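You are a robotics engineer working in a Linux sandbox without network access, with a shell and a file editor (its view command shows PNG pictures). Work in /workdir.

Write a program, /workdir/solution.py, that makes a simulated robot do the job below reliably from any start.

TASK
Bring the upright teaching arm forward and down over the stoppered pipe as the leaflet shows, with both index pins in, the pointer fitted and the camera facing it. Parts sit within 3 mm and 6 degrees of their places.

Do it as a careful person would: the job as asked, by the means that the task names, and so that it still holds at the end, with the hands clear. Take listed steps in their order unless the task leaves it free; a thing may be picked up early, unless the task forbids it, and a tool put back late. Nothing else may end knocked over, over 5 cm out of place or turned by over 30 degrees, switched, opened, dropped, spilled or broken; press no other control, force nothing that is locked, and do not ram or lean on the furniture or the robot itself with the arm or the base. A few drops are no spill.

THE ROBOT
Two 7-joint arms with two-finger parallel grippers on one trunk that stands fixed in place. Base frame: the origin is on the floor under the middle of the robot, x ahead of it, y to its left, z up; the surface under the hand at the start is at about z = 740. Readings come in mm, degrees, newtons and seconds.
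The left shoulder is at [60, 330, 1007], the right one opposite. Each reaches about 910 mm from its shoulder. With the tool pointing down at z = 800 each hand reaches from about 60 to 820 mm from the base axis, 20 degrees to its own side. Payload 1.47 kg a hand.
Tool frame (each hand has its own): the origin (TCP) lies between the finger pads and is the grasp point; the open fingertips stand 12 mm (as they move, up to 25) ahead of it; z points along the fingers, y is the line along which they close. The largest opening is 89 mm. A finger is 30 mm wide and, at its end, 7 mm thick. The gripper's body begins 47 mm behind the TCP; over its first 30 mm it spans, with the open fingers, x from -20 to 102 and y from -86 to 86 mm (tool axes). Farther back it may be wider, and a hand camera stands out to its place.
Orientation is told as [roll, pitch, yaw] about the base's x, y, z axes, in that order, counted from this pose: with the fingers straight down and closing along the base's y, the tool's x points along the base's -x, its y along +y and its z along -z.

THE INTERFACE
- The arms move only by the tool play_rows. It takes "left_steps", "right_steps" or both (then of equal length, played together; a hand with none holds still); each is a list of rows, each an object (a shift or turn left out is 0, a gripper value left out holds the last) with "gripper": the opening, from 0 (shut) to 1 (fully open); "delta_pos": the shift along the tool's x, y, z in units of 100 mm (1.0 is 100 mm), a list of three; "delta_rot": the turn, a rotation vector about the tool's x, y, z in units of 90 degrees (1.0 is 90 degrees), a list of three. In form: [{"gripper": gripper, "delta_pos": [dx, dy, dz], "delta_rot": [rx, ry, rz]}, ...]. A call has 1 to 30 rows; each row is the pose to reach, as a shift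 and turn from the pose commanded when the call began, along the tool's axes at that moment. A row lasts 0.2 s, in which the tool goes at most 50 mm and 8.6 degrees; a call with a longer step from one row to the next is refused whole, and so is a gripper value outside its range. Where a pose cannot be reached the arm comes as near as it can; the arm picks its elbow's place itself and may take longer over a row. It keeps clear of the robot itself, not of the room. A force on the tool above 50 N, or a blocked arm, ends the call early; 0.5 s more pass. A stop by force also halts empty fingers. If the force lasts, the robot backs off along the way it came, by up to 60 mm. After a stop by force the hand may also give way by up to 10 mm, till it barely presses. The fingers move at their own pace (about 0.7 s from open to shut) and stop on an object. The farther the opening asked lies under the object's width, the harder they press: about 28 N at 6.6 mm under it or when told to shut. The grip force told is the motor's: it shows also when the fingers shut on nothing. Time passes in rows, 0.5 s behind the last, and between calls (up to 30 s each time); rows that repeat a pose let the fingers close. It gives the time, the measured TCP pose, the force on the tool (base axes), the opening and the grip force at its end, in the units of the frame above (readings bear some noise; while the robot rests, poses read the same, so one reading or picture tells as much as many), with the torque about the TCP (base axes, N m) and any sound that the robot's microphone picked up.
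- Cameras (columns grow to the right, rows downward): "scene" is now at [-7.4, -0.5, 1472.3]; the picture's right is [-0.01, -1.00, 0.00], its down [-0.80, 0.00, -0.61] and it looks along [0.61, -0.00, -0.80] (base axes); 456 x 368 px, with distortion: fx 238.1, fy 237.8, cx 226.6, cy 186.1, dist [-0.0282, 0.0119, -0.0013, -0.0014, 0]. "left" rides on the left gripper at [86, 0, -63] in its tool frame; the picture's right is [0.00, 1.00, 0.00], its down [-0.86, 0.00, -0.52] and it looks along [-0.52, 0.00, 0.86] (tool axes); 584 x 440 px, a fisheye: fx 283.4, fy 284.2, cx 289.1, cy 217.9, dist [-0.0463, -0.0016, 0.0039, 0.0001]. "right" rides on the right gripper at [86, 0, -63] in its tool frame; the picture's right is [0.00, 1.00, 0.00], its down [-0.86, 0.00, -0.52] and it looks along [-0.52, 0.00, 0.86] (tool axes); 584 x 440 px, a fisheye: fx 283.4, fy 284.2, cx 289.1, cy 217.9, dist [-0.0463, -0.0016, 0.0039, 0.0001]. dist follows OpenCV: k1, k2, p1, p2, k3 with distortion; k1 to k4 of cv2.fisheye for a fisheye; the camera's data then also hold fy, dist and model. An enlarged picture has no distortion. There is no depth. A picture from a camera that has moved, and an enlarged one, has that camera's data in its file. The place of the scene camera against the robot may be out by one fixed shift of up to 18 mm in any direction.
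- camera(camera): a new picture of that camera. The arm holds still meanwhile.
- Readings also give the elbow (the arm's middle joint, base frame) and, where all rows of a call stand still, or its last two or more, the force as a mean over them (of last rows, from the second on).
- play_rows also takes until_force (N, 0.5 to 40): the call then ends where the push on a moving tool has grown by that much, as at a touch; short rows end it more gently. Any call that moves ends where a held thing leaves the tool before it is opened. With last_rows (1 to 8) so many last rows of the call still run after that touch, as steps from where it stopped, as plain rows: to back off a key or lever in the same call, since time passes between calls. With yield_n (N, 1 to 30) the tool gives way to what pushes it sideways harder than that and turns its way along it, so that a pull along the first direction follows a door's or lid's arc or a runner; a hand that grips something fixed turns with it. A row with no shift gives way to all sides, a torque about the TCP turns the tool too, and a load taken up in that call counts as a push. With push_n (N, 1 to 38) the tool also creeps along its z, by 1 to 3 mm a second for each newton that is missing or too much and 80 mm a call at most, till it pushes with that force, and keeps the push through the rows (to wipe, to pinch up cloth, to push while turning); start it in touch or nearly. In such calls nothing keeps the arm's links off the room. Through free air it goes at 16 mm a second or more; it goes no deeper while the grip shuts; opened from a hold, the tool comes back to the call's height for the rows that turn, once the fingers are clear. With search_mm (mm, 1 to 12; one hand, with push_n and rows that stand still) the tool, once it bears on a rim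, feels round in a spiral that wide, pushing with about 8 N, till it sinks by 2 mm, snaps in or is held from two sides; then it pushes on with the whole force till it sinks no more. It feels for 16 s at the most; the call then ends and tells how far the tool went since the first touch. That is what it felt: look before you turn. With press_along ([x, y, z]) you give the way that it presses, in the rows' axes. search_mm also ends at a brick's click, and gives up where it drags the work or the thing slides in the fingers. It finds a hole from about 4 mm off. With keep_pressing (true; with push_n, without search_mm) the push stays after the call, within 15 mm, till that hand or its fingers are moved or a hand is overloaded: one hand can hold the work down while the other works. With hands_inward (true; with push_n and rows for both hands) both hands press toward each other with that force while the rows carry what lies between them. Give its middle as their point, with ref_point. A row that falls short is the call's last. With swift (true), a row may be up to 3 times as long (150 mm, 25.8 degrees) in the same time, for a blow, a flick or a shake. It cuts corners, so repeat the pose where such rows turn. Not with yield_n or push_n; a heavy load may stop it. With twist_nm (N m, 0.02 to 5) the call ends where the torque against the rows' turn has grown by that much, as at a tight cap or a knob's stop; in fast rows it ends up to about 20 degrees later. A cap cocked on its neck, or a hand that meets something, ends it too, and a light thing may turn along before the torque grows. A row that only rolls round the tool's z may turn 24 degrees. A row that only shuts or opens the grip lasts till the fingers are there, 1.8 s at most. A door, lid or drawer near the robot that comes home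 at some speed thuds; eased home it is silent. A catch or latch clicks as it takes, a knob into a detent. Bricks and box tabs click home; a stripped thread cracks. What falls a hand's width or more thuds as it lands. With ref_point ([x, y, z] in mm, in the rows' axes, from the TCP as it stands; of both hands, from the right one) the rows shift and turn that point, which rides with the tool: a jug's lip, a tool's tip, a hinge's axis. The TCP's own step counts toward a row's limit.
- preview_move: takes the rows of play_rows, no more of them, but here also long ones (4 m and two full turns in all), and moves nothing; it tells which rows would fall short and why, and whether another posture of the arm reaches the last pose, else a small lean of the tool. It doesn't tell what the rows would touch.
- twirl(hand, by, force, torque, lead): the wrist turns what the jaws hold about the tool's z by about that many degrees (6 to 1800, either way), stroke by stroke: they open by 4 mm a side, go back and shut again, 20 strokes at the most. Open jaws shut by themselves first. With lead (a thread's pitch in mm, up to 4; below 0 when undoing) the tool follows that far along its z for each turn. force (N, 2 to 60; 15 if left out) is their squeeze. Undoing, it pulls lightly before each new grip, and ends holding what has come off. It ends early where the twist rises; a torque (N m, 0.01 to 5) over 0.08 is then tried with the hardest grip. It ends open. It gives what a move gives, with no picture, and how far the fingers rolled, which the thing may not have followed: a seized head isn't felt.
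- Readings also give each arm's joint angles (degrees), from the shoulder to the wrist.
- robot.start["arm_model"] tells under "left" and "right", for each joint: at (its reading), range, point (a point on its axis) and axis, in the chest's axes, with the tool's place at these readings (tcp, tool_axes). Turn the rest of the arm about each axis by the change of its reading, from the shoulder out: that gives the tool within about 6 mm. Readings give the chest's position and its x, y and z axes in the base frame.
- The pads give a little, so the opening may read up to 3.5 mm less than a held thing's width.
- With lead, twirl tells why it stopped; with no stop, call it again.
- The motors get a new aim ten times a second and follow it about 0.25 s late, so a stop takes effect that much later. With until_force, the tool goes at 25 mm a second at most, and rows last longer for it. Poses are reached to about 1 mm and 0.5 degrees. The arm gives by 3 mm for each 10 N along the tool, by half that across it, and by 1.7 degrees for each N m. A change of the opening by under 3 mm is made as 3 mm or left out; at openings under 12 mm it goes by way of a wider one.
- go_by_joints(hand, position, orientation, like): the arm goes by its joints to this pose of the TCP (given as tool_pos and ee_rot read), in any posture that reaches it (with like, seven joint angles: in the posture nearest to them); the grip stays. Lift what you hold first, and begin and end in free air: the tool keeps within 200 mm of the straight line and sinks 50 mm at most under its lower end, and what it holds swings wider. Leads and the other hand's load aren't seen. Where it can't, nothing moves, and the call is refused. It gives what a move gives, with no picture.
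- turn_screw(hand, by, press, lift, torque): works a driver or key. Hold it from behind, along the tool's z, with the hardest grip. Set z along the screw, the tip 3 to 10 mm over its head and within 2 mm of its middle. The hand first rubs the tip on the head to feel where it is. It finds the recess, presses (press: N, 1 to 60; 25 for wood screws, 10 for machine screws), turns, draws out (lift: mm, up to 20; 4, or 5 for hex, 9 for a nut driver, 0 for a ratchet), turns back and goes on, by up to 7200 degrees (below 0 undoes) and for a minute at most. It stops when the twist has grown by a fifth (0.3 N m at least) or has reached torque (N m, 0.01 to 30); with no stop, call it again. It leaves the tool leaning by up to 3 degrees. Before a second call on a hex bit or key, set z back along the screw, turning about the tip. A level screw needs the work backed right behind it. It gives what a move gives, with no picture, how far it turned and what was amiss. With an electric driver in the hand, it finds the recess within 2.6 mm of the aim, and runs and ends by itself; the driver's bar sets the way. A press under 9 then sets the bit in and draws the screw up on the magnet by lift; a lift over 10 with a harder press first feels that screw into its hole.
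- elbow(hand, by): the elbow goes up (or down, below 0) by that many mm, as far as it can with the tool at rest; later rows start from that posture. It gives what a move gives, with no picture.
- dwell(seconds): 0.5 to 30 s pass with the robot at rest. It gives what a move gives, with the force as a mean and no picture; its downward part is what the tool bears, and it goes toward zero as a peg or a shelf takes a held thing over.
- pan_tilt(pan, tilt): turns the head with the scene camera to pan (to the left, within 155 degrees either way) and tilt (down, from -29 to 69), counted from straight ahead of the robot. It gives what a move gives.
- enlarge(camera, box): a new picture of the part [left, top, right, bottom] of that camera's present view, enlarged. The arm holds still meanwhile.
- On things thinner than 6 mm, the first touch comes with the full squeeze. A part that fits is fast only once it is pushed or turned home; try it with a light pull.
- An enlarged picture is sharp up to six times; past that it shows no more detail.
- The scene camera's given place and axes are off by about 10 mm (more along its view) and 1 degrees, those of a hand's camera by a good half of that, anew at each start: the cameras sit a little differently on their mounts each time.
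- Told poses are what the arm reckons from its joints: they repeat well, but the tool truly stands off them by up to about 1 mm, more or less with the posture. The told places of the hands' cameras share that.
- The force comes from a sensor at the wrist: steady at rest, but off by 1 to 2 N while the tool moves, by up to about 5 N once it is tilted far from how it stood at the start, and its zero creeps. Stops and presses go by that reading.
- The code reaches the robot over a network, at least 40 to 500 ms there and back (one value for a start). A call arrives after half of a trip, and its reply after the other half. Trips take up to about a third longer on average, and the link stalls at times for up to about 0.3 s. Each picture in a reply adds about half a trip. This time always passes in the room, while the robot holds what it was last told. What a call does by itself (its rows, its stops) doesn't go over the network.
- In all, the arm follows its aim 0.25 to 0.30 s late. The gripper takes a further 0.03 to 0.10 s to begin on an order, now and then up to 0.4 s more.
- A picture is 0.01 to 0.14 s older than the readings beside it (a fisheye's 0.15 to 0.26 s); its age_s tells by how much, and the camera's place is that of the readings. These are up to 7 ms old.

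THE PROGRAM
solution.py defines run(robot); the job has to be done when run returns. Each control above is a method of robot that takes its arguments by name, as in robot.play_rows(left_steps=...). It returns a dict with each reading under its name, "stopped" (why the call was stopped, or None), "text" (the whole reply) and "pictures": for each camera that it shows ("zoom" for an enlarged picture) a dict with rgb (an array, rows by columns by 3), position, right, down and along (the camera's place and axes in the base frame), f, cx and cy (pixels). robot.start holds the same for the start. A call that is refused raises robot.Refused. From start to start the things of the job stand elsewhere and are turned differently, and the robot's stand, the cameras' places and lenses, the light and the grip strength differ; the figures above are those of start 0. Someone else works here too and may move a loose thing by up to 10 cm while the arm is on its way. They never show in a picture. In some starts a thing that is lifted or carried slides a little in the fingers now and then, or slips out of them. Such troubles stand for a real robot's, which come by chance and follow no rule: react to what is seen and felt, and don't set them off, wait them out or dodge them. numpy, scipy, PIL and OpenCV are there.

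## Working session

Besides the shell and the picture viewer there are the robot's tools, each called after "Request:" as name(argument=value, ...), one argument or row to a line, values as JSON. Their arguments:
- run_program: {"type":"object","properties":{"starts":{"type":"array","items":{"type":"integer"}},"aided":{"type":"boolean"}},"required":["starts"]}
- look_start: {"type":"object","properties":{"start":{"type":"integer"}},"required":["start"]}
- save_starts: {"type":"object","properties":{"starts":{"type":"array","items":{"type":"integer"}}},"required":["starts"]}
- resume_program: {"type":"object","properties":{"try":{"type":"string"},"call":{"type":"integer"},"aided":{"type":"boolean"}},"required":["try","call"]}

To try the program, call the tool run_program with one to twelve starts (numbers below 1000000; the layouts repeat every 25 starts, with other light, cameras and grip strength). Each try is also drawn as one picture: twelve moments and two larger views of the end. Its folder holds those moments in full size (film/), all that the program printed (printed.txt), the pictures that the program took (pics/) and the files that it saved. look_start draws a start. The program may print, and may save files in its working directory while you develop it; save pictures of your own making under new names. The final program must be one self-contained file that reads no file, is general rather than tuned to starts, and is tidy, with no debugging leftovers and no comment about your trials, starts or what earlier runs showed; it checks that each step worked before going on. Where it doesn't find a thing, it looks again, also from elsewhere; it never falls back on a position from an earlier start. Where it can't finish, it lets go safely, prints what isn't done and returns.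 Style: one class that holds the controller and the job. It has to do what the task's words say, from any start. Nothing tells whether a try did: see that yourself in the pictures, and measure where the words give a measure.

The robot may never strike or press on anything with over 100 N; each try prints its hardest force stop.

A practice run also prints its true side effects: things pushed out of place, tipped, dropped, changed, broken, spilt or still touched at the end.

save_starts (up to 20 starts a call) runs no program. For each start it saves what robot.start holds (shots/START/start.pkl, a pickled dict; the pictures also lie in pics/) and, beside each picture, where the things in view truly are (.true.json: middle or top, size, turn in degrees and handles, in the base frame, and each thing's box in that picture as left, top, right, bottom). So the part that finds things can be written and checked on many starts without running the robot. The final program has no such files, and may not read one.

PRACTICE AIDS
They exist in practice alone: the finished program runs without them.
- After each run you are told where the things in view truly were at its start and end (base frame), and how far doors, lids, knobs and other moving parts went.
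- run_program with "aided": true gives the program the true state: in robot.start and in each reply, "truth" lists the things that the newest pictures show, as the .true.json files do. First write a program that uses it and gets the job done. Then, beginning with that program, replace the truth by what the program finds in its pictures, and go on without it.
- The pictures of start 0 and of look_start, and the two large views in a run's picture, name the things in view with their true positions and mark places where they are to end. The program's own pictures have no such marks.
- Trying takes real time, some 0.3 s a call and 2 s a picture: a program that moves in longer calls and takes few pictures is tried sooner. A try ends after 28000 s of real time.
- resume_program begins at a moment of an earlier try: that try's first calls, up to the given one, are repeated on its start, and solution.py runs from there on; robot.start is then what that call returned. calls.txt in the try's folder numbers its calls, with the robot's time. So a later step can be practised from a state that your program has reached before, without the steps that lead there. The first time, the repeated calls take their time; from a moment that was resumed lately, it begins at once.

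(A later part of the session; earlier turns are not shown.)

View /workdir/m.png

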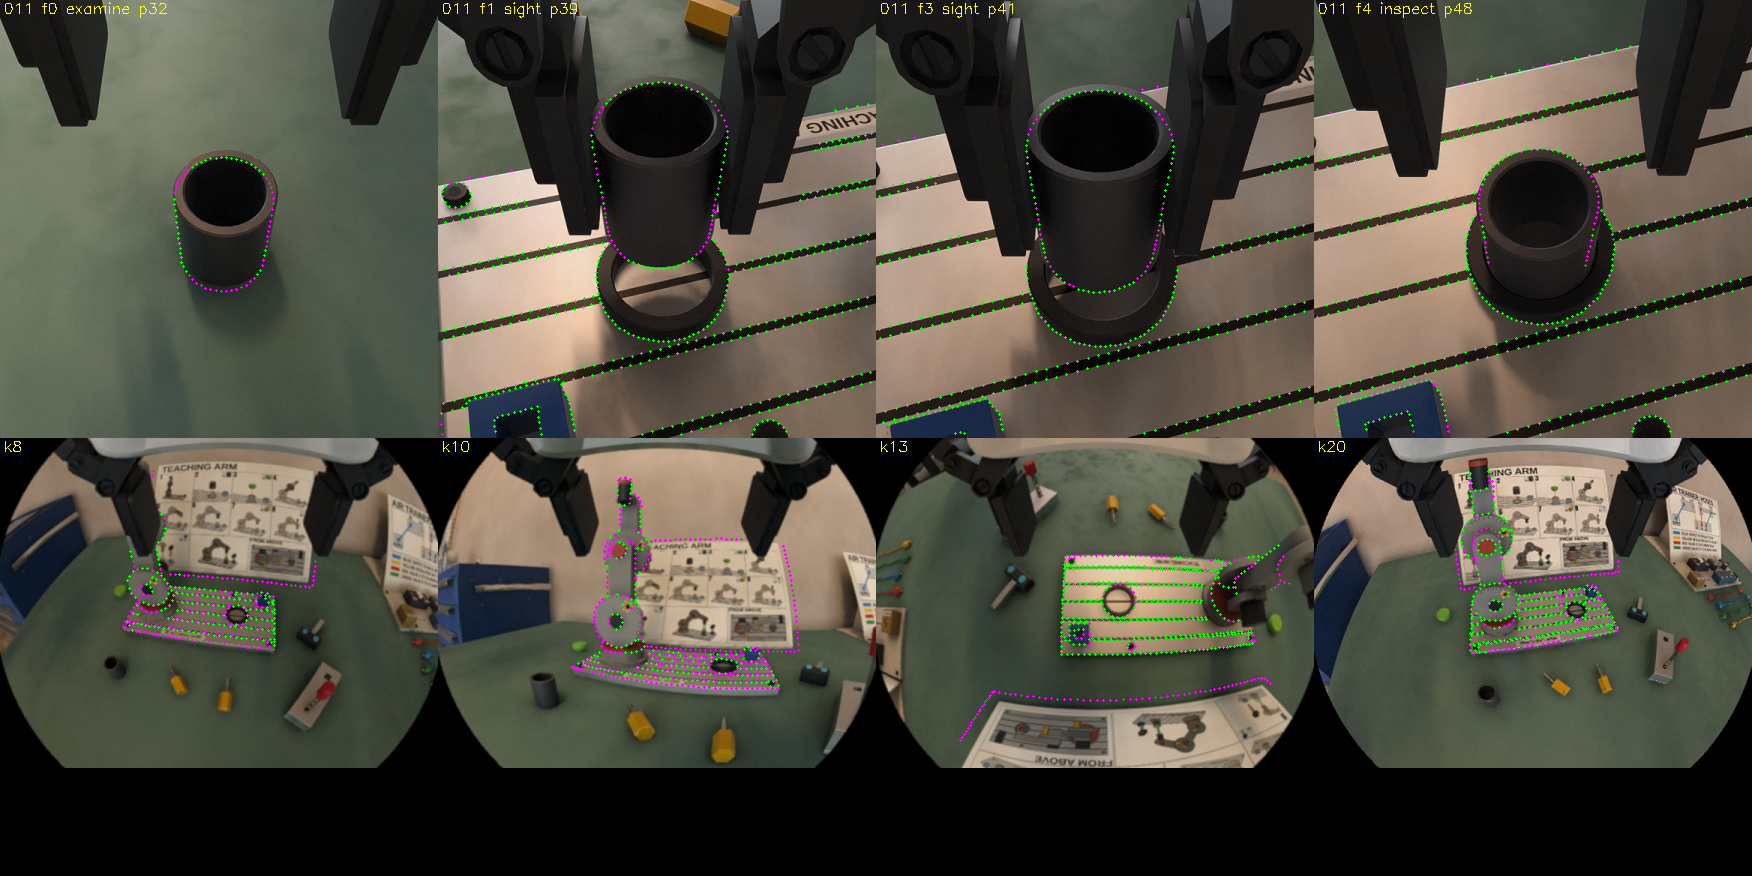

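```bash
cd /workdir; ls; cat build.sh; cat src/a_head.py src/b_models.py
```

```text
build.sh
dev
m.png
m2.png
mont.py
pics
runs
shots
solution.py
src
start0
tr.py
#!/bin/bash
cd /workdir; cat src/[a-f]_*.py > solution.py
if [ "$1" = dev ]; then cat dev/harness.py >> solution.py; fi
if [ -n "$2" ]; then echo "$2" >> solution.py; fi
cat src/[a-f]_*.py > dev/cur.py; python3 -m py_compile solution.py && rm -rf __pycache__
"""Sets up the teaching arm as its leaflet shows.

Order of work: pipe, stopper, upper arm, forearm, wrist, two index pins, pointer, mast camera.
Things are found by fitting their outlines to the hand cameras' pictures, and every route is
played through on a model of the arm before it is driven. Lengths are mm, angles degrees.
"""
from functools import lru_cache
from itertools import product

import cv2
import numpy as np
from numpy.linalg import inv, norm
from scipy.spatial import ConvexHull
from scipy.spatial.transform import Rotation

# ---------------------------------------------------------------------------------- geometry

X, Y, Z = EYE = np.eye(3)


def turn(axis, angle):
    """Rotation matrix about a unit axis."""
    x, y, z = axis
    k = np.array([[0, -z, y], [z, 0, -x], [-y, x, 0]])
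    a = np.radians(angle)
    return EYE + np.sin(a) * k + (1 - np.cos(a)) * k @ k


def pose(place=(0, 0, 0), axes=EYE):
    """4 x 4 transform."""
    t = np.eye(4)
    t[:3, :3], t[:3, 3] = axes, place
    return t


def nudge(six):
    """Transform of a shift and a rotation vector."""
    angle = norm(six[3:6])
    return pose(six[:3], turn(six[3:6] / angle, angle) if angle else EYE)


def apply(t, points):
    return np.asarray(points, float) @ t[:3, :3].T + t[:3, 3]


def unit(vector):
    return vector / norm(vector)


def angle_between(a, b):
    return np.degrees(np.arccos(np.clip(a @ b, -1, 1)))


def apart(a, b):
    """Distance and angle between two poses."""
    cosine = (np.trace(a[:3, :3].T @ b[:3, :3]) - 1) / 2
    return norm(a[:3, 3] - b[:3, 3]), np.degrees(np.arccos(np.clip(cosine, -1, 1)))


def sweep(a, b, step=40.0, long_way=False):
    """Evenly spaced poses from a (left out) to b, either way round the vertical."""
    change = b[:3, :3] @ a[:3, :3].T
    quat = Rotation.from_matrix(change).as_quat()
    twist = (2 * np.degrees(np.arctan2(quat[2], quat[3])) + 180) % 360 - 180
    lean = Rotation.from_matrix(turn(Z, -twist) @ change).as_rotvec(degrees=True)
    if long_way:
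        twist -= np.copysign(360, twist)
    shift = b[:3, 3] - a[:3, 3]
    count = int(max(norm(shift) / step, np.hypot(twist, norm(lean)) / 8)) + 1
    return [pose(a[:3, 3] + s * shift,
                 turn(Z, s * twist) @ nudge(np.r_[0, 0, 0, s * lean])[:3, :3] @ a[:3, :3])
            for s in np.arange(1, count + 1) / count]


def box(xs, ys, zs):
    return np.array(list(product(xs, ys, zs)), float)


def drum(radius, ends, axis=2, at=(0, 0), sides=20):
    """Corners of a prism along a coordinate axis; with one end, of a flat disc."""
    a = np.arange(sides) * 2 * np.pi / sides
    rims = [np.insert(np.c_[at[0] + r * np.cos(a), at[1] + r * np.sin(a)], axis, end, axis=1)
            for r, end in zip(np.broadcast_to(radius, len(ends)), ends)]
    return np.vstack(rims)


def moved(t, shapes):
    """A shape is the corners of a convex body and its colour; one with no colour only hides."""
    return [(apply(t, corners), colour) for corners, colour in shapes]


def solid(corners):
    """Face planes and bounds of a convex body; None for a flat one."""
    if len(corners) < 6 or np.linalg.svd(corners - corners.mean(0), compute_uv=False)[2] < 1e-6:
        return None
    return np.unique(ConvexHull(corners).equations.round(5), axis=0), corners.min(0), corners.max(0)


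def solids(shapes):
    return [body for body in (solid(corners) for corners, _ in shapes) if body]


def skin(corners, gap):
    """Points spread over the faces of an eight-cornered body."""
    cell = corners.reshape(2, 2, 2, 3)
    counts = [int(norm(np.diff(cell, axis=k), axis=-1).max() / gap) + 2 for k in range(3)]
    grid = box(*(np.linspace(0, 1, n) for n in counts))
    grid = grid[((grid == 0) | (grid == 1)).any(1)]
    u, v, w = (np.c_[1 - share, share] for share in grid.T)
    return np.einsum('ni,nj,nk,ijkc->nc', u, v, w, cell)


def clearance(points, bodies, most=40.0):
    """Least distance from the points to the bodies, counted up to a limit."""
    points = points.reshape(-1, 3)
    first, last = points.min(0), points.max(0)
    for faces, low, high in bodies:
        if (first < high + most).all() and (last > low - most).all():
            near = points[((points > low - most) & (points < high + most)).all(1)]
            if len(near):
                most = max(0, min(most, (near @ faces[:, :3].T + faces[:, 3]).max(1).min()))
    return most


def hidden(origin, points, body, margin=0.5, short=4.0):
    """Which of the points lie behind a body, seen from the origin."""
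    faces, low, high = body
    lengths = norm(points - origin, axis=1)
    rays = (points - origin) / lengths[:, None]
    middle = (low + high) / 2 - origin
    near = middle @ middle - (rays @ middle) ** 2 < (norm(high - low) / 2 + margin) ** 2
    slope = rays[near] @ faces[:, :3].T
    cut = (margin - faces[:, :3] @ origin - faces[:, 3]) / np.where(abs(slope) < 1e-9, 1e-9, slope)
    enter = np.where(slope <= -1e-9, cut, 0).max(1, initial=0)
    leave = np.where(slope > -1e-9, cut, np.inf).min(1, initial=np.inf)
    near[near] = enter < np.minimum(leave, lengths[near] - short)
    return near


# ------------------------------------------------------------------------------------ models

HANDS = ('left', 'right')
DOWN = np.diag([-1.0, 1.0, -1.0])  # tool axes with the fingers straight down
WIDEST = 88.9
PARKED = {'left': pose((320, 350, 1080), DOWN), 'right': pose((320, -390, 1080), DOWN)}
EASY_JOINTS = [60, -45, -60, 125, -30, 85, -110]
TABLE = 740.0

# The kit's frame has its origin on the table under the shoulder, and x along the joints' axes.
ANGLES = np.array([40.0, 70.0, 70.0])
JOINTS = ('upper arm', 'forearm', 'wrist')
PLATE, RING, SOCKET = 12.0, (0.0, -164.7), (45.0, -215.0)
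ON_PLATE = ((-70, -240), (70, 60))
BENCH = ((-420, -560), (290, 470))
SHOULDER_HOLE = pose((-22, 0, 82), turn(X, 40)) @ pose((0, 0, 30))
ELBOW_HOLE = pose((11, 0, 110), turn(X, 70)) @ pose((0, 0, 30))
BASE = [
    (box((-70, 70), (-240, 60), (0, PLATE)), None),
    (box((-69.7, 69.7), (-240, 60), (PLATE,)), 'warm'),
    *((box((x - 1.5, x + 1.5), (-240, 60), (12.1,)), 'dark') for x in (-50, -25, 0, 25, 50)),
    *((drum(5, (PLATE, 15.5), at=at, sides=12), 'dark')
      for at in ((-60, 50), (-60, -230), (60, 50), (60, -150))),
    (drum(22, (PLATE, 19.8), at=RING), 'dark'),
    (box((-12, 12), (-12, 12), (PLATE, 30)) + (*SOCKET, 0), 'blue'),
    (box((-5.5, 5.5), (-5.5, 5.5), (30.1,)) + (*SOCKET, 0), 'dark'),
    (drum(42, (PLATE, 17)), None), (drum(36, (17, 36)), None), (drum(36.2, (36, 41)), 'red'),
    (drum(41.2, (-22, -12), 0, (0, 82), 24), 'plain'), (drum(11.6, (-25.5, -22), 0, (0, 82)), 'dark'),
    (drum(26, (12, 22), 0, (0, 82)), None), (drum(19, (22, 56), 0, (0, 82)), None),
    (apply(SHOULDER_HOLE, drum(7.5, (-0.4,), 0)), 'yellow')]
LINKS = [
    [(np.vstack([drum(20, (-11, 11), 0), drum(20, (-11, 11), 0, (0, 110))]), 'plain'),
     (drum(13, (-14, -11), 0, (0, 110)), 'red'), (drum(41, (11, 21), 0, (0, 110), 24), 'plain'),
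     (apply(ELBOW_HOLE, drum(7.5, (-0.4,), 0)), 'yellow')],
    [(np.vstack([drum(16, (22, 42), 0), drum(16, (22, 42), 0, (0, 100))]), 'plain'),
     (drum(15, (42, 56), 0), None)],
    [(drum(12, (-12, 33.5)), 'dark'), (drum(12.5, (24, 31)), 'red')]]
LEAFLET = [(np.vstack([box((-8, 170), (-220, 220), (0,)), box((140, 170), (-220, 220), (270,))]), None)]
HOLDER = [(box((-22, 22), (-21, 89), (0, 28)), 'plain')]
FURNITURE = [(box(*sides), None) for sides in (
    ((-460, 400), (-1200, 500), (-100, -6)),  # bench top
    ((330, 500), (-1200, 900), (0, 900)),  # wall
    ((-350, 400), (490, 900), (-100, 350)),  # tool chest
    ((-200, 400), (-1200, -580), (0, 70)), ((100, 400), (-1200, -570), (0, 330)))]  # air trainer
HEAD_MAST = [(box((-150, 40), (-70, 70), (600, 1550)), None)]

# A part's frame has its origin at the end that goes in first, and z from there to where it is
# gripped. body: its coloured shape; grip: how far along z, and how far the fingertips reach past
# that; rests: (pitch, roll) as it may stand or lie.
PARTS = {
    'pipe': dict(
        shapes=[(drum(15, (0, 36)), 'dark')],
        body=0, width=31, grip=(23, 9), rests=[(0, 0), (90, 0)], hand='left'),
    'stopper': dict(
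        shapes=[(drum(11.5, (0, 8)), 'lime'), (drum(16, (8, 17)), 'lime')],
        body=1, width=32, grip=(12.5, 4), rests=[(0, 0), (180, 0), (60, 0)], hand='left'),
    'pin': dict(
        shapes=[(drum((1.5, 3, 3), (0, 3, 28)), 'plain'), (drum(9.24, (28, 56), sides=6), 'yellow')],
        body=1, width=18, grip=(55, 7), rests=[(90, 0)], hand='left'),
    'pointer': dict(
        shapes=[(drum((0.5, 3.5, 3.5), (0, 8, 83)), 'plain'), (drum(9, (83, 105)), 'red')],
        body=1, width=18, grip=(94, 8.5), rests=[(0, 0), (84, 0)], hand='right'),
    'camera': dict(
        shapes=[(box((-5, 5), (-5, 5), (0, 50)), 'plain'), (box((-24, 24), (-11, 11), (50, 70)), 'dark'),
                *((drum(6, (11, 13), 1, (x, 60), 12), 'cyan') for x in (-14, 14))],
        body=1, width=48, grip=(60, 9), rests=[(0, 0), (90, 0), (90, 180), (69, 90), (69, 270)],
        hand='right')}
# What is fitted: its kind, and how deep it goes into its seat.
SEATS = {'pipe': ('pipe', 8), 'stopper': ('stopper', 8), 'shoulder pin': ('pin', 28),
         'elbow pin': ('pin', 28), 'pointer': ('pointer', 83), 'camera': ('camera', 18)}


def link_frames(kit, angles):
    frames = [kit]
    for length, angle in zip((82, 110, 100), angles):
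        frames.append(frames[-1] @ pose((0, 0, length), turn(X, angle)))
    return frames[1:]


def kit_shapes(kit, angles):
    frames = [kit] + link_frames(kit, angles)
    return [shape for t, shapes in zip(frames, [BASE] + LINKS) for shape in moved(t, shapes)]


def seat_of(name, kit, angles):
    """Where a part belongs."""
    upper, _, wrist = link_frames(kit, angles)
    inward = pose((28, 0, 0), turn(Y, -90))
    return {'pipe': kit @ pose((*RING, PLATE)), 'stopper': kit @ pose((*RING, PLATE + 28)),
            'shoulder pin': kit @ SHOULDER_HOLE @ inward, 'elbow pin': upper @ ELBOW_HOLE @ inward,
            'pointer': wrist @ pose((0, 0, 71), turn(X, 180)),
            'camera': kit @ pose((*SOCKET, PLATE))}[name]


def fingertip(opening):
    """How far the fingertips stand ahead of the TCP."""
    return np.interp(opening, [0, 13, 27, 45, 67, 89], [25, 25.5, 25.4, 23.8, 19.8, 12.5])


def hand_shapes(opening):
    """Gripper body and fingers in the tool's frame."""
    tip, half = fingertip(opening), opening / 2
    bodies = [box((-22, 33), (-54, 54), (-150, -44))]
    link = box((-15, 15), (half / 2, half * 0.8 + 54), (tip - 62, tip - 40))
    link[1::2, 1] = np.tile([half, half + 16], 2)
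    finger = (box((-15, 15), (half, half + 7.5), (tip - 48, tip)),
              box((-15, 15), (half, half + 14), (tip - 50, tip - 10)),
              link, box((-15, 15), (half / 2, half * 0.8 + 54), (-85, tip - 62)))
    bodies += [corners * (1, side, 1) for side in (1, -1) for corners in finger]
    return [(corners, None) for corners in bodies]


@lru_cache(maxsize=None)
def hand_points(opening, gap):
    """Points on the gripper and its camera."""
    body, *fingers = (corners for corners, _ in hand_shapes(opening))
    camera = box((72, 114), (-17, 17), (-100, -58)), box((30, 80), (-10, 10), (-150, -90))
    return np.vstack([skin(corners, gap) for corners in fingers]
                     + [skin(corners, max(gap, 14)) for corners in (body, *camera)])


def resting(kind, pitch, roll):
    """A part's pose as it lies on a level top, with its body over the origin."""
    part = PARTS[kind]
    t = pose(axes=turn(X, pitch) @ turn(Z, roll))
    corners = [corners for corners, _ in moved(t, part['shapes'])]
    t[:2, 3] = -corners[part['body']].mean(0)[:2]
    t[2, 3] = -np.vstack(corners)[:, 2].min() + (4 if (kind, pitch) == ('pointer', 0) else 0)
    return t


def middle_of(kind, place):
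    return apply(place, PARTS[kind]['shapes'][PARTS[kind]['body']][0].mean(0))


def grasp_of(kind, place, across, tilt, back):
    """Tool pose that closes along a level line on a resting part, leaning about that line."""
    part = PARTS[kind]
    axes = turn(across, tilt) @ np.c_[np.cross(Z, across), across, -Z]
    along, inset = part['grip']
    tip = fingertip(part['width'])
    tool = pose(apply(place, (0, 0, along + back)), axes) @ pose((9 * axes[2, 0], 0, inset - tip))
    floor = min(corners[:, 2].min() for corners, _ in moved(place, part['shapes']))
    sunk = floor + 1.5 - apply(tool, [(-15, 0, tip), (15, 0, tip)])[:, 2].min()
    return tool @ pose((0, 0, max(sunk, 0) / axes[2, 2]))


def within(points, bounds):
    flat = np.asarray(points)[..., :2]
    return ((flat > bounds[0]) & (flat < bounds[1])).all(-1)
```

```bash
cd /workdir; cat src/c_vision.py src/d_motion.py
```

```text
# ---------------------------------------------------------------------------------- pictures

# How the logarithms of red, green and blue step up at the edge of a shape of each colour.
TINTS = {'dark': (0, -1, 0), 'yellow': (1, 0, -1), 'red': (1, -1, 0), 'warm': (1, -1, 0),
         'lime': (0, 1, -1), 'blue': (-1, 0, 1), 'cyan': (-1, 1, 0)}


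def project(picture, points, eye=None):
    """Pixels of points in the base frame."""
    eye = picture['eye'] if eye is None else eye
    x, y, z = ((np.atleast_2d(points) - eye[:3, 3]) @ eye[:3, :3]).T
    if picture.get('model') == 'fisheye':
        off = np.hypot(x, y) + 1e-9
        angle = np.minimum(np.arctan2(off, z), 1.5)
        scale = angle * np.polyval([*picture['dist'][::-1], 1], angle ** 2) / off
    else:
        scale = 1 / np.maximum(z, 1e-3)
    return np.c_[picture['f'] * x * scale + picture['cx'],
                 picture.get('fy', picture['f']) * y * scale + picture['cy']]


def on_level(picture, pixels, height):
    """Where the rays of these pixels meet a level; far away if they don't."""
    flat = (np.atleast_2d(pixels) - (picture['cx'], picture['cy'])) / (
        picture['f'], picture.get('fy', picture['f']))
    rays = np.c_[flat, np.ones(len(flat))]
    if picture.get('model') == 'fisheye':
        angle = off = norm(flat, axis=1) + 1e-9
        for _ in range(6):
            angle = off / np.polyval([*picture['dist'][::-1], 1], angle ** 2)
        rays = np.c_[flat * (np.sin(angle) / off)[:, None], np.cos(angle)]
    rays = rays @ picture['eye'][:3, :3].T
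    origin = picture['eye'][:3, 3]
    return origin + rays * (abs(origin[2] - height) / np.maximum(-rays[:, 2:], 1e-3))


def in_view(picture, pixels):
    rows, columns = picture['rgb'].shape[:2]
    inside = within(pixels, ((4, 4), (columns - 5, rows - 5)))
    if picture.get('model') == 'fisheye':
        inside &= norm(pixels - (picture['cx'], picture['cy']), axis=1) < 0.92 * picture['f']
    return inside


def colour_masks(picture):
    """Which pixels have the colours of the parts and of the bench's mat."""
    if 'masks' not in picture:
        soft = cv2.GaussianBlur(picture['soft'], (0, 0), 0.5 if 'model' in picture else 1.5)
        red, green, blue = np.log(soft + 10).transpose(2, 0, 1)
        warm, sunny = red - green, green - blue
        masks = dict(yellow=(sunny > 0.75) & (warm > 0.05), lime=(sunny > 0.6) & (warm < -0.08),
                     red=(warm > 0.6) & (sunny < 0.6), blue=(sunny < -0.17) & (warm < -0.12),
                     cyan=(warm < -0.3) & (abs(sunny + 0.03) < 0.14))
        plain = ~np.any(list(masks.values()), axis=0)
        masks['mat'] = plain & (sunny - warm > 0.17) & (warm < 0)
        level = np.median(green[masks['mat']]) if masks['mat'].mean() > 0.02 else 4.6
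        masks['dark'] = plain & (level - green > 0.15) & (
            sunny - warm < 0.1 + 0.15 * (level - green))
        picture['masks'] = masks
    return picture['masks']


def blobs(mask):
    """Centre, area and pixels of each larger patch of a mask."""
    count, labels, stats, centres = cv2.connectedComponentsWithStats(mask.astype(np.uint8))
    return [(centres[k], stats[k, 4], labels == k) for k in range(1, count) if stats[k, 4] >= 15]


def likeness(picture, shapes, place, patch, valid):
    """How well a part at this place covers a patch of colour: 1 at best."""
    pixels = [project(picture, corners) for corners, _ in moved(place, shapes)]
    rows, columns = patch.shape
    left, top = np.clip(np.vstack(pixels).min(0) - 6, 0, (columns - 1, rows - 1)).astype(int)
    right, bottom = np.clip(np.vstack(pixels).max(0) + 7, 1, (columns, rows)).astype(int)
    window = np.s_[top:bottom, left:right]
    label = np.zeros(patch[window].shape, np.uint8)
    facing = (picture['eye'][:3, 3] - place[:3, 3]) @ place[:3, 1] > 20
    for corners, (_, colour) in zip(pixels, shapes):
        if colour != 'cyan' or facing:
            hull = cv2.convexHull(np.clip((corners - (left, top)) * 8, -2e4, 2e4).astype(np.int32))
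            cv2.fillConvexPoly(label, hull, {'plain': 1, 'cyan': 3}.get(colour, 2), shift=3)
    masks, seen = colour_masks(picture), valid[window]
    body, steel, lenses = label >= 2, (label == 1) & seen, (label == 3) & seen
    shared = np.count_nonzero(body & patch[window])
    score = shared / (np.count_nonzero(body & seen) + 0.5 * np.count_nonzero(body & ~seen)
                      + np.count_nonzero(patch) - shared)
    slack = 0.02 * np.count_nonzero(body) + 1
    bare = np.count_nonzero(steel & masks['mat'][window])
    score *= 1 - 0.4 * (bare + 0.3 * slack) / (np.count_nonzero(steel) + slack)
    cyan = masks['cyan'][window] & patch[window]
    return score * (1 - 0.3 * np.count_nonzero(cyan ^ lenses) / (np.count_nonzero(cyan | lenses) + slack))


def outline(picture, eye, shapes, bodies):
    """Marks along the visible outlines of shapes, each as a blend of two of their corners."""
    origin, marks, offset = eye[:3, 3], [], 0
    for index, (corners, colour) in enumerate(shapes):
        rays = corners - origin
        ahead = unit(rays.mean(0))
        if colour and (rays @ ahead).min() > 5:
            right = unit(np.cross(eye[:3, 1], ahead))
            flat = np.c_[rays @ right, rays @ np.cross(ahead, right)] / (rays @ ahead)[:, None]
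            first = cv2.convexHull((flat * 1000).astype(np.float32), returnPoints=False).ravel()
            second = np.roll(first, -1)
            run = np.r_[0, np.cumsum(norm(flat[second] - flat[first], axis=1))] * picture['f']
            along = np.arange(3.5, run[-1], max(7, run[-1] / 200))
            side = np.searchsorted(run, along) - 1
            marks.append(np.c_[first[side] + offset, second[side] + offset, np.full(len(side), index),
                               (along - run[side]) / (run[side + 1] - run[side])])
        offset += len(corners)
    marks = np.vstack(marks + [np.zeros((0, 4))])
    (first, second, shape), blend = marks[:, :3].astype(int).T, marks[:, 3:]
    corners = np.vstack([corners for corners, _ in shapes])
    edge = corners[second] - corners[first]
    points = corners[first] + blend * edge
    pixels = project(picture, points, eye)
    tangent = project(picture, points + 1e-3 * edge, eye) - pixels
    keep = in_view(picture, pixels)
    for index, body in enumerate(bodies + picture['fingers']):
        test = keep & (shape != index)
        if body and test.any():
            keep[test] = ~hidden(origin, points[test], body)
    found = dict(first=first, second=second, blend=blend, shape=shape, pixel=pixels,
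                 normal=tangent[:, ::-1] * (1, -1) / (norm(tangent, axis=1)[:, None] + 1e-12),
                 size=norm(points - origin, axis=1) / picture['f'])
    return {key: values[keep] for key, values in found.items()}


def find_edges(picture, marks, shapes, reach):
    """For each mark, the pixel of the best edge within reach across it, and whether there is one."""
    limit = np.maximum(reach / marks['size'], 1.5)[:, None]
    half = int(limit.max() * 2 + 8)
    steps = np.arange(-half, half + 1) / 2
    normal, profile = marks['normal'], 0
    for aside in (-1.5, 0, 1.5):
        start = marks['pixel'] + aside * normal[:, ::-1] * (1, -1)
        at = (start[:, None] + steps[:, None] * normal[:, None]).astype(np.float32)
        profile = profile + cv2.remap(picture['soft'], at, None, cv2.INTER_LINEAR,
                                      borderMode=cv2.BORDER_REPLICATE) / 3
    rise, steps = np.log((profile[:, :-6] + 12) / (profile[:, 6:] + 12)), steps[3:-3]
    tints = np.array([TINTS.get(shapes[index][1], (0, 0, 0)) for index in marks['shape']])
    contrast = np.where(tints.any(1)[:, None], np.einsum('nsc,nc->ns', rise, tints), abs(rise).max(2))
    peaks = (contrast >= np.roll(contrast, 1, 1)) & (contrast >= np.roll(contrast, -1, 1))
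    merit = np.where(peaks & (abs(steps) <= limit), contrast * np.exp(-0.7 * (steps / limit) ** 2), -1)
    best = np.arange(len(merit)), merit.argmax(1)
    change = (profile[:, :-6] - profile[:, 6:])[best]
    slope = np.maximum(np.einsum('nsc,nc->ns', profile[:, 2:-4] - profile[:, 4:-2], change), 0)
    shift = steps[best[1]]
    for _ in range(3):
        weight = (slope ** 2 + 1e-6) * np.exp(-(steps - shift[:, None]) ** 2 / 8)
        shift = weight @ steps / weight.sum(1)
    return marks['pixel'] + shift[:, None] * normal, (merit[best] > 0) & (contrast[best] > 0.13)


def fit_outlines(pictures, build, spread, reaches, eye_of=lambda x, picture: picture['eye'], x=None):
    """Finds the x, expected within spread of zero, for which build(x) lies on the pictures' edges.

    Gives x and, for each shape, how many of its marks lie on an edge and how many it has.
    """
    spread = np.array(spread, float)
    free = np.flatnonzero(spread)
    x = np.zeros(len(spread)) if x is None else x.copy()
    for reach in reaches:
        shapes = build(x)
        bodies = [solid(corners) for corners, _ in shapes]
        views = [(picture, outline(picture, eye_of(x, picture), shapes, bodies)) for picture in pictures]
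        views = [(picture, marks) for picture, marks in views if len(marks['size'])]
        if not views:
            return x, np.zeros(len(shapes)), np.zeros(len(shapes))
        for picture, marks in views:
            marks['edge'], marks['found'] = find_edges(picture, marks, shapes, reach)

        def misses(x):
            corners, out = np.vstack([corners for corners, _ in build(x)]), []
            for picture, m in views:
                points = corners[m['first']] * (1 - m['blend']) + corners[m['second']] * m['blend']
                off = project(picture, points, eye_of(x, picture)) - m['edge']
                out.append((off * m['normal']).sum(1) * m['size'])
            return np.concatenate(out)

        found, size, shape = (np.concatenate([marks[key] for _, marks in views])
                              for key in ('found', 'size', 'shape'))
        miss, step = misses(x), np.zeros(len(free))
        slopes = np.array([(misses(x + probe) - miss) / 0.01 for probe in np.eye(len(x))[free] * 0.01]).T
        for _ in range(12):
            outlying = (miss + slopes @ step) / np.maximum(reach / 4, size / 2)
            weight = found / (1 + outlying ** 2) ** 2 / np.maximum(size, 0.15) ** 2 / 10
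            step = -np.linalg.solve(slopes.T @ (weight[:, None] * slopes) + np.diag(spread[free] ** -2),
                                    slopes.T @ (weight * miss) + x[free] / spread[free] ** 2)
        x[free] += step
    hits = found & (abs(miss + slopes @ step) < np.maximum(0.5, 0.8 * size))
    return x, np.bincount(shape, hits, len(shapes)), np.bincount(shape, minlength=len(shapes))


class TeachingArmJob:
    """Drives both arms through the leaflet's steps. A step that goes wrong raises RuntimeError."""

    def __init__(self, robot):
        self.robot = robot
        self.troubles = (RuntimeError, robot.Refused)
        self.state = dict(robot.start)
        self.chest = pose(self.state['chest position'], np.transpose(self.state['chest axes']))
        self.aim = {hand: self.tool(hand) for hand in HANDS}  # the poses last commanded
        self.aim_known = dict.fromkeys(HANDS, False)
        self.mount = {camera: np.zeros(6) for camera in (*HANDS, 'scene')}
        self.lens = {hand: self.develop(hand, robot.start['pictures'][hand]) for hand in HANDS}
        self.eye = {hand: inv(self.tool(hand)) @ self.lens[hand]['told'] for hand in HANDS}
        self.kit, self.angles, self.lead = None, np.zeros(3), np.zeros(3)
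        self.leaflet, self.holder = [], []
        self.loose = []  # (score, kind, place) of the parts lying about
        self.fitted = []  # names of the parts in their seats
        self.hand = self.kind = self.held = None  # the hand at work, what it holds and how

    # -------------------------------------------------------------------------------- moving

    def call(self, control, **arguments):
        reply = getattr(self.robot, control)(**arguments)
        self.state.update(reply)
        return reply

    def tool(self, hand):
        roll, pitch, yaw = self.state[hand + '_ee_rot']
        return pose(self.state[hand + '_tool_pos'],
                    turn(Z, yaw) @ turn(Y, pitch) @ turn(X, roll) @ DOWN)

    def joints(self, hand):
        return np.array(self.state[hand + '_joint angles'], float)

    def opening(self):
        return self.state[self.hand + '_opening']

    def drive(self, path, opening=None, **options):
        """Plays poses as rows of the working hand. Tells why it was stopped, or None."""
        hand = self.hand
        for first in range(0, len(path), 21):
            goals, rows = path[first:first + 21], []
            for goal in goals:
                change = inv(self.aim[hand]) @ goal
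                spin = Rotation.from_matrix(change[:3, :3]).as_rotvec(degrees=True)
                rows.append(dict(delta_pos=(change[:3, 3] / 100).tolist(), delta_rot=(spin / 90).tolist()))
                if opening is not None:
                    rows[-1]['gripper'] = min(opening / WIDEST, 1.0)
            stopped = self.call('play_rows', **{hand + '_steps': rows}, **options)['stopped']
            self.aim[hand], tool = goals[-1], self.tool(hand)
            distance, angle = apart(goals[-1], tool)
            if stopped or distance > 4 or angle > 2.5 or 'push_n' in options:
                nearest = min(goals, key=lambda goal: sum(apart(goal, tool)))
                self.aim[hand] = pose(tool[:3, 3], nearest[:3, :3]) if apart(nearest, tool)[1] < 1 else tool
                self.aim_known[hand] = False
                self.check_grip()
                return stopped or 'the arm fell short'
            self.check_grip()
        return None

    def slide(self, goal, step=15.0, **options):
        """Goes straight to a pose. Tells why it was stopped, or None."""
        return self.drive(sweep(self.aim[self.hand], goal, step) + [goal], **options)

    def shift(self, way, step=15.0, **options):
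        return self.slide(pose(way) @ self.aim[self.hand], step, **options)

    def set_fingers(self, opening):
        self.call('play_rows', **{self.hand + '_steps': [dict(gripper=min(opening / WIDEST, 1.0))]})

    def close_on(self, width):
        """Shuts the fingers gently, and tells whether they hold something this wide."""
        self.set_fingers(width + 5)
        self.set_fingers(0)
        return abs(self.opening() - width + 0.5) < 3.5

    def check_grip(self):
        if self.held is not None and self.opening() < 12:
            self.held = None
            raise RuntimeError(f'the {self.kind} slipped out of the fingers')

    def go_by_joints(self, goal, like):
        orientation = Rotation.from_matrix(goal[:3, :3] @ DOWN).as_euler('xyz', degrees=True)
        reply = self.call('go_by_joints', hand=self.hand, position=goal[:3, 3].tolist(),
                          orientation=orientation.tolist(), like=[float(a) for a in like])
        self.aim_known[self.hand] = not reply['stopped']
        self.aim[self.hand] = self.tool(self.hand) if reply['stopped'] else goal

    def park(self):
        """Takes the working hand aside, into an easy posture."""
        if self.kit is None:
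            self.slide(PARKED[self.hand], 40, opening=WIDEST)
        else:
            self.travel(PARKED[self.hand], WIDEST)
        self.go_by_joints(PARKED[self.hand], EASY_JOINTS)

    def use(self, hand):
        if self.hand not in (None, hand):
            self.park()
        self.hand = hand

    def travel(self, goal, opening, path=None):
        """Takes the working hand to a pose by a clear route."""
        hand = self.hand
        if path is None:
            widest = max(opening or 0, self.opening())
            plan = self.route(hand, self.joints(hand), self.aim[hand], [goal],
                              self.hull(widest, self.kind, self.held), self.obstacles(hand))
            if plan is None:
                raise RuntimeError(f'no clear route for the {hand} hand')
            path = plan[0]
        stopped = self.drive(path, opening)
        if stopped:
            raise RuntimeError(f'the {hand} hand did not arrive: {stopped}')
        if not self.aim_known[hand]:
            self.go_by_joints(goal, self.joints(hand))

    # ------------------------------------------------------------------------------ planning

    def chain(self, hand, joints):
        """The tool's pose, and a point on each joint's axis and that axis, for these joint angles."""
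        model = self.state['arm_model'][hand]
        axes, origin, points, lines = self.chest[:3, :3], self.chest[:3, 3], [], []
        for point, axis, angle in zip(model['point'], model['axis'], joints - model['at']):
            points.append(origin + axes @ point)
            lines.append(axes @ axis)
            axes = axes @ turn(unit(np.array(axis)), angle)
            origin = points[-1] - axes @ point
        tool = pose(origin + axes @ model['tcp'], axes @ np.transpose(model['tool_axes']))
        return tool, np.array(points), np.array(lines)

    def follow(self, hand, joints, path):
        """The joint angles at the end of a path and the middles of the links on the way.

        The arm is taken to move its joints as little as it can. None if one of them runs out.
        """
        low, high = np.transpose(self.state['arm_model'][hand]['range']) + [[6], [-6]]
        low, high = np.minimum(np.maximum(low, [-180, -180, -180, 22, -180, -180, -180]), joints - 1), np.maximum(high, joints + 1)
        links = []
        for goal in path:
            before = joints
            for _ in range(2):
                tool, points, lines = self.chain(hand, joints)
                slopes = np.hstack([np.cross(lines, tool[:3, 3] - points) / 300, lines]).T
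                spin = goal[:3, :3] @ tool[:3, :3].T
                miss = np.r_[(goal - tool)[:3, 3] / 300, (spin - spin.T)[[2, 0, 1], [1, 2, 0]] / 2]
                joints = joints + np.degrees(slopes.T @ np.linalg.solve(slopes @ slopes.T + 1e-4 * np.eye(6), miss))
            if (joints < low).any() or (joints > high).any() or abs(joints - before).max() > 20:
                return None
            links += [np.linspace(points[3], points[5], 8), apply(tool, [(0, 0, -195), (0, 0, -260)])]
        return joints, np.vstack(links)

    def scenery(self, angles=None):
        """Shapes of the kit with what is fitted to it, and of the leaflet."""
        angles = self.angles if angles is None else angles
        return kit_shapes(self.kit, angles) + self.leaflet + self.fitted_shapes(self.kit, angles)

    def fitted_shapes(self, kit, angles, but=()):
        return [(corners, None) for name in self.fitted if name not in but
                for corners, _ in moved(seat_of(name, kit, angles), PARTS[SEATS[name][0]]['shapes'])]

    def obstacles(self, hand, but=None, angles=None):
        """All that a hand has to keep clear of; the other arm is taken to be parked."""
        shapes = self.scenery(angles) + self.holder + moved(self.kit, FURNITURE) + HEAD_MAST
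        for _, kind, place in self.loose:
            if place is not but:
                shapes += moved(place, PARTS[kind]['shapes'])
        other = PARKED[HANDS[hand == 'left']]
        return solids(shapes + moved(other, [(box((-60, 150), (-90, 90), (-320, 20)), None)]))

    @staticmethod
    def hull(opening, kind=None, held=None):
        """Points on a hand and on what it holds."""
        points = [hand_points(int(opening), 22)]
        if held is not None:
            points += [apply(held, skin(box(*zip(corners.min(0), corners.max(0))), 16))
                       for corners, _ in PARTS[kind]['shapes']]
        return np.vstack(points)

    @staticmethod
    def leeway(poses, opening, bodies):
        """The room that a hand has at these poses; the pads, being known best, count 6 mm more."""
        points = hand_points(int(opening), 6)
        pads, rest = (clearance(np.array([apply(t, part) for t in poses]), bodies, 16)
                      for part in (points[points[:, 2] > 5], points[points[:, 2] <= 5]))
        return min(pads + 6, rest) if pads > 1 else 0

    def exits(self, start):
        """Ways from a pose out into free air, each a list of poses."""
        x, y, z = apply(inv(self.kit), start[:3, 3])
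        high, front, side = max(z, 150), min(x, -190), max(y, 220) if y > -60 else min(y, -400)
        ways = ([], [(x, y, high)], [(front, y, z)], [(x, y, high), (front, y, high)],
                [(x, y, high + 110)], [(x, y, high + 110), (front, y, high + 110)],
                [(x, side, high)], [(x, side, high), (front, side, high)])
        return [[pose(apply(self.kit, place), start[:3, :3]) for place in way]
                for way in dict.fromkeys(tuple(dict.fromkeys([(x, y, z)] + way)) for way in ways)]

    def route(self, hand, joints, start, goals, points, bodies):
        """A clear path to the first goal from which the arm can go on through the others.

        Gives that path and the joint angles at the last goal, or None.
        """
        wrists = np.array([apply(goal, (0, 0, -247)) for goal in (goals[0], goals[-1])])
        if norm(wrists - self.chain(hand, joints)[1][0], axis=1).max() > 790:
            return None
        ends = [(t[:3, 3], clearance(apply(t, points), bodies) - 2) for t in (start, goals[0])]

        def clear(corners, wanted, long_way=False):
            poses = [t for a, b in zip(corners, corners[1:]) for t in sweep(a, b, 16, long_way)]
            needs = [min(wanted, *(room if norm(t[:3, 3] - end) < 70 else wanted for end, room in ends))
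                     for t in poses]
            return all(clearance(np.array([apply(t, points) for t, n in zip(poses, needs) if n == need]),
                                 bodies, need) >= need for need in set(needs) if need > 0)

        def length(ways):
            places = np.array([t[:3, 3] for t in ways[0] + ways[1][::-1]])
            return norm(np.diff(places, axis=0), axis=1).sum() + 20 * len(places)

        onward = [t for a, b in zip(goals, goals[1:]) for t in sweep(a, b)]
        tries = {False: 5, True: 3}
        for wanted in (20, 9):
            outs, ins = ([way for way in self.exits(t) if clear(way, wanted)] for t in (start, goals[0]))
            for (out, back), long_way in product(sorted(product(outs, ins), key=length), tries):
                if not tries[long_way] or not clear([out[-1], back[-1]], wanted, long_way):
                    continue
                corners, path = out + back[::-1], []
                for a, b in zip(corners, corners[1:]):
                    path += sweep(a, b, 40, long_way and a is out[-1]) + [b, b]
                followed = self.follow(hand, joints, path + onward)
                if followed is None:
                    tries[long_way] -= 1
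                elif clearance(followed[1], bodies, 80) > 55 + wanted / 2:
                    return path, followed[0]
        return None
```

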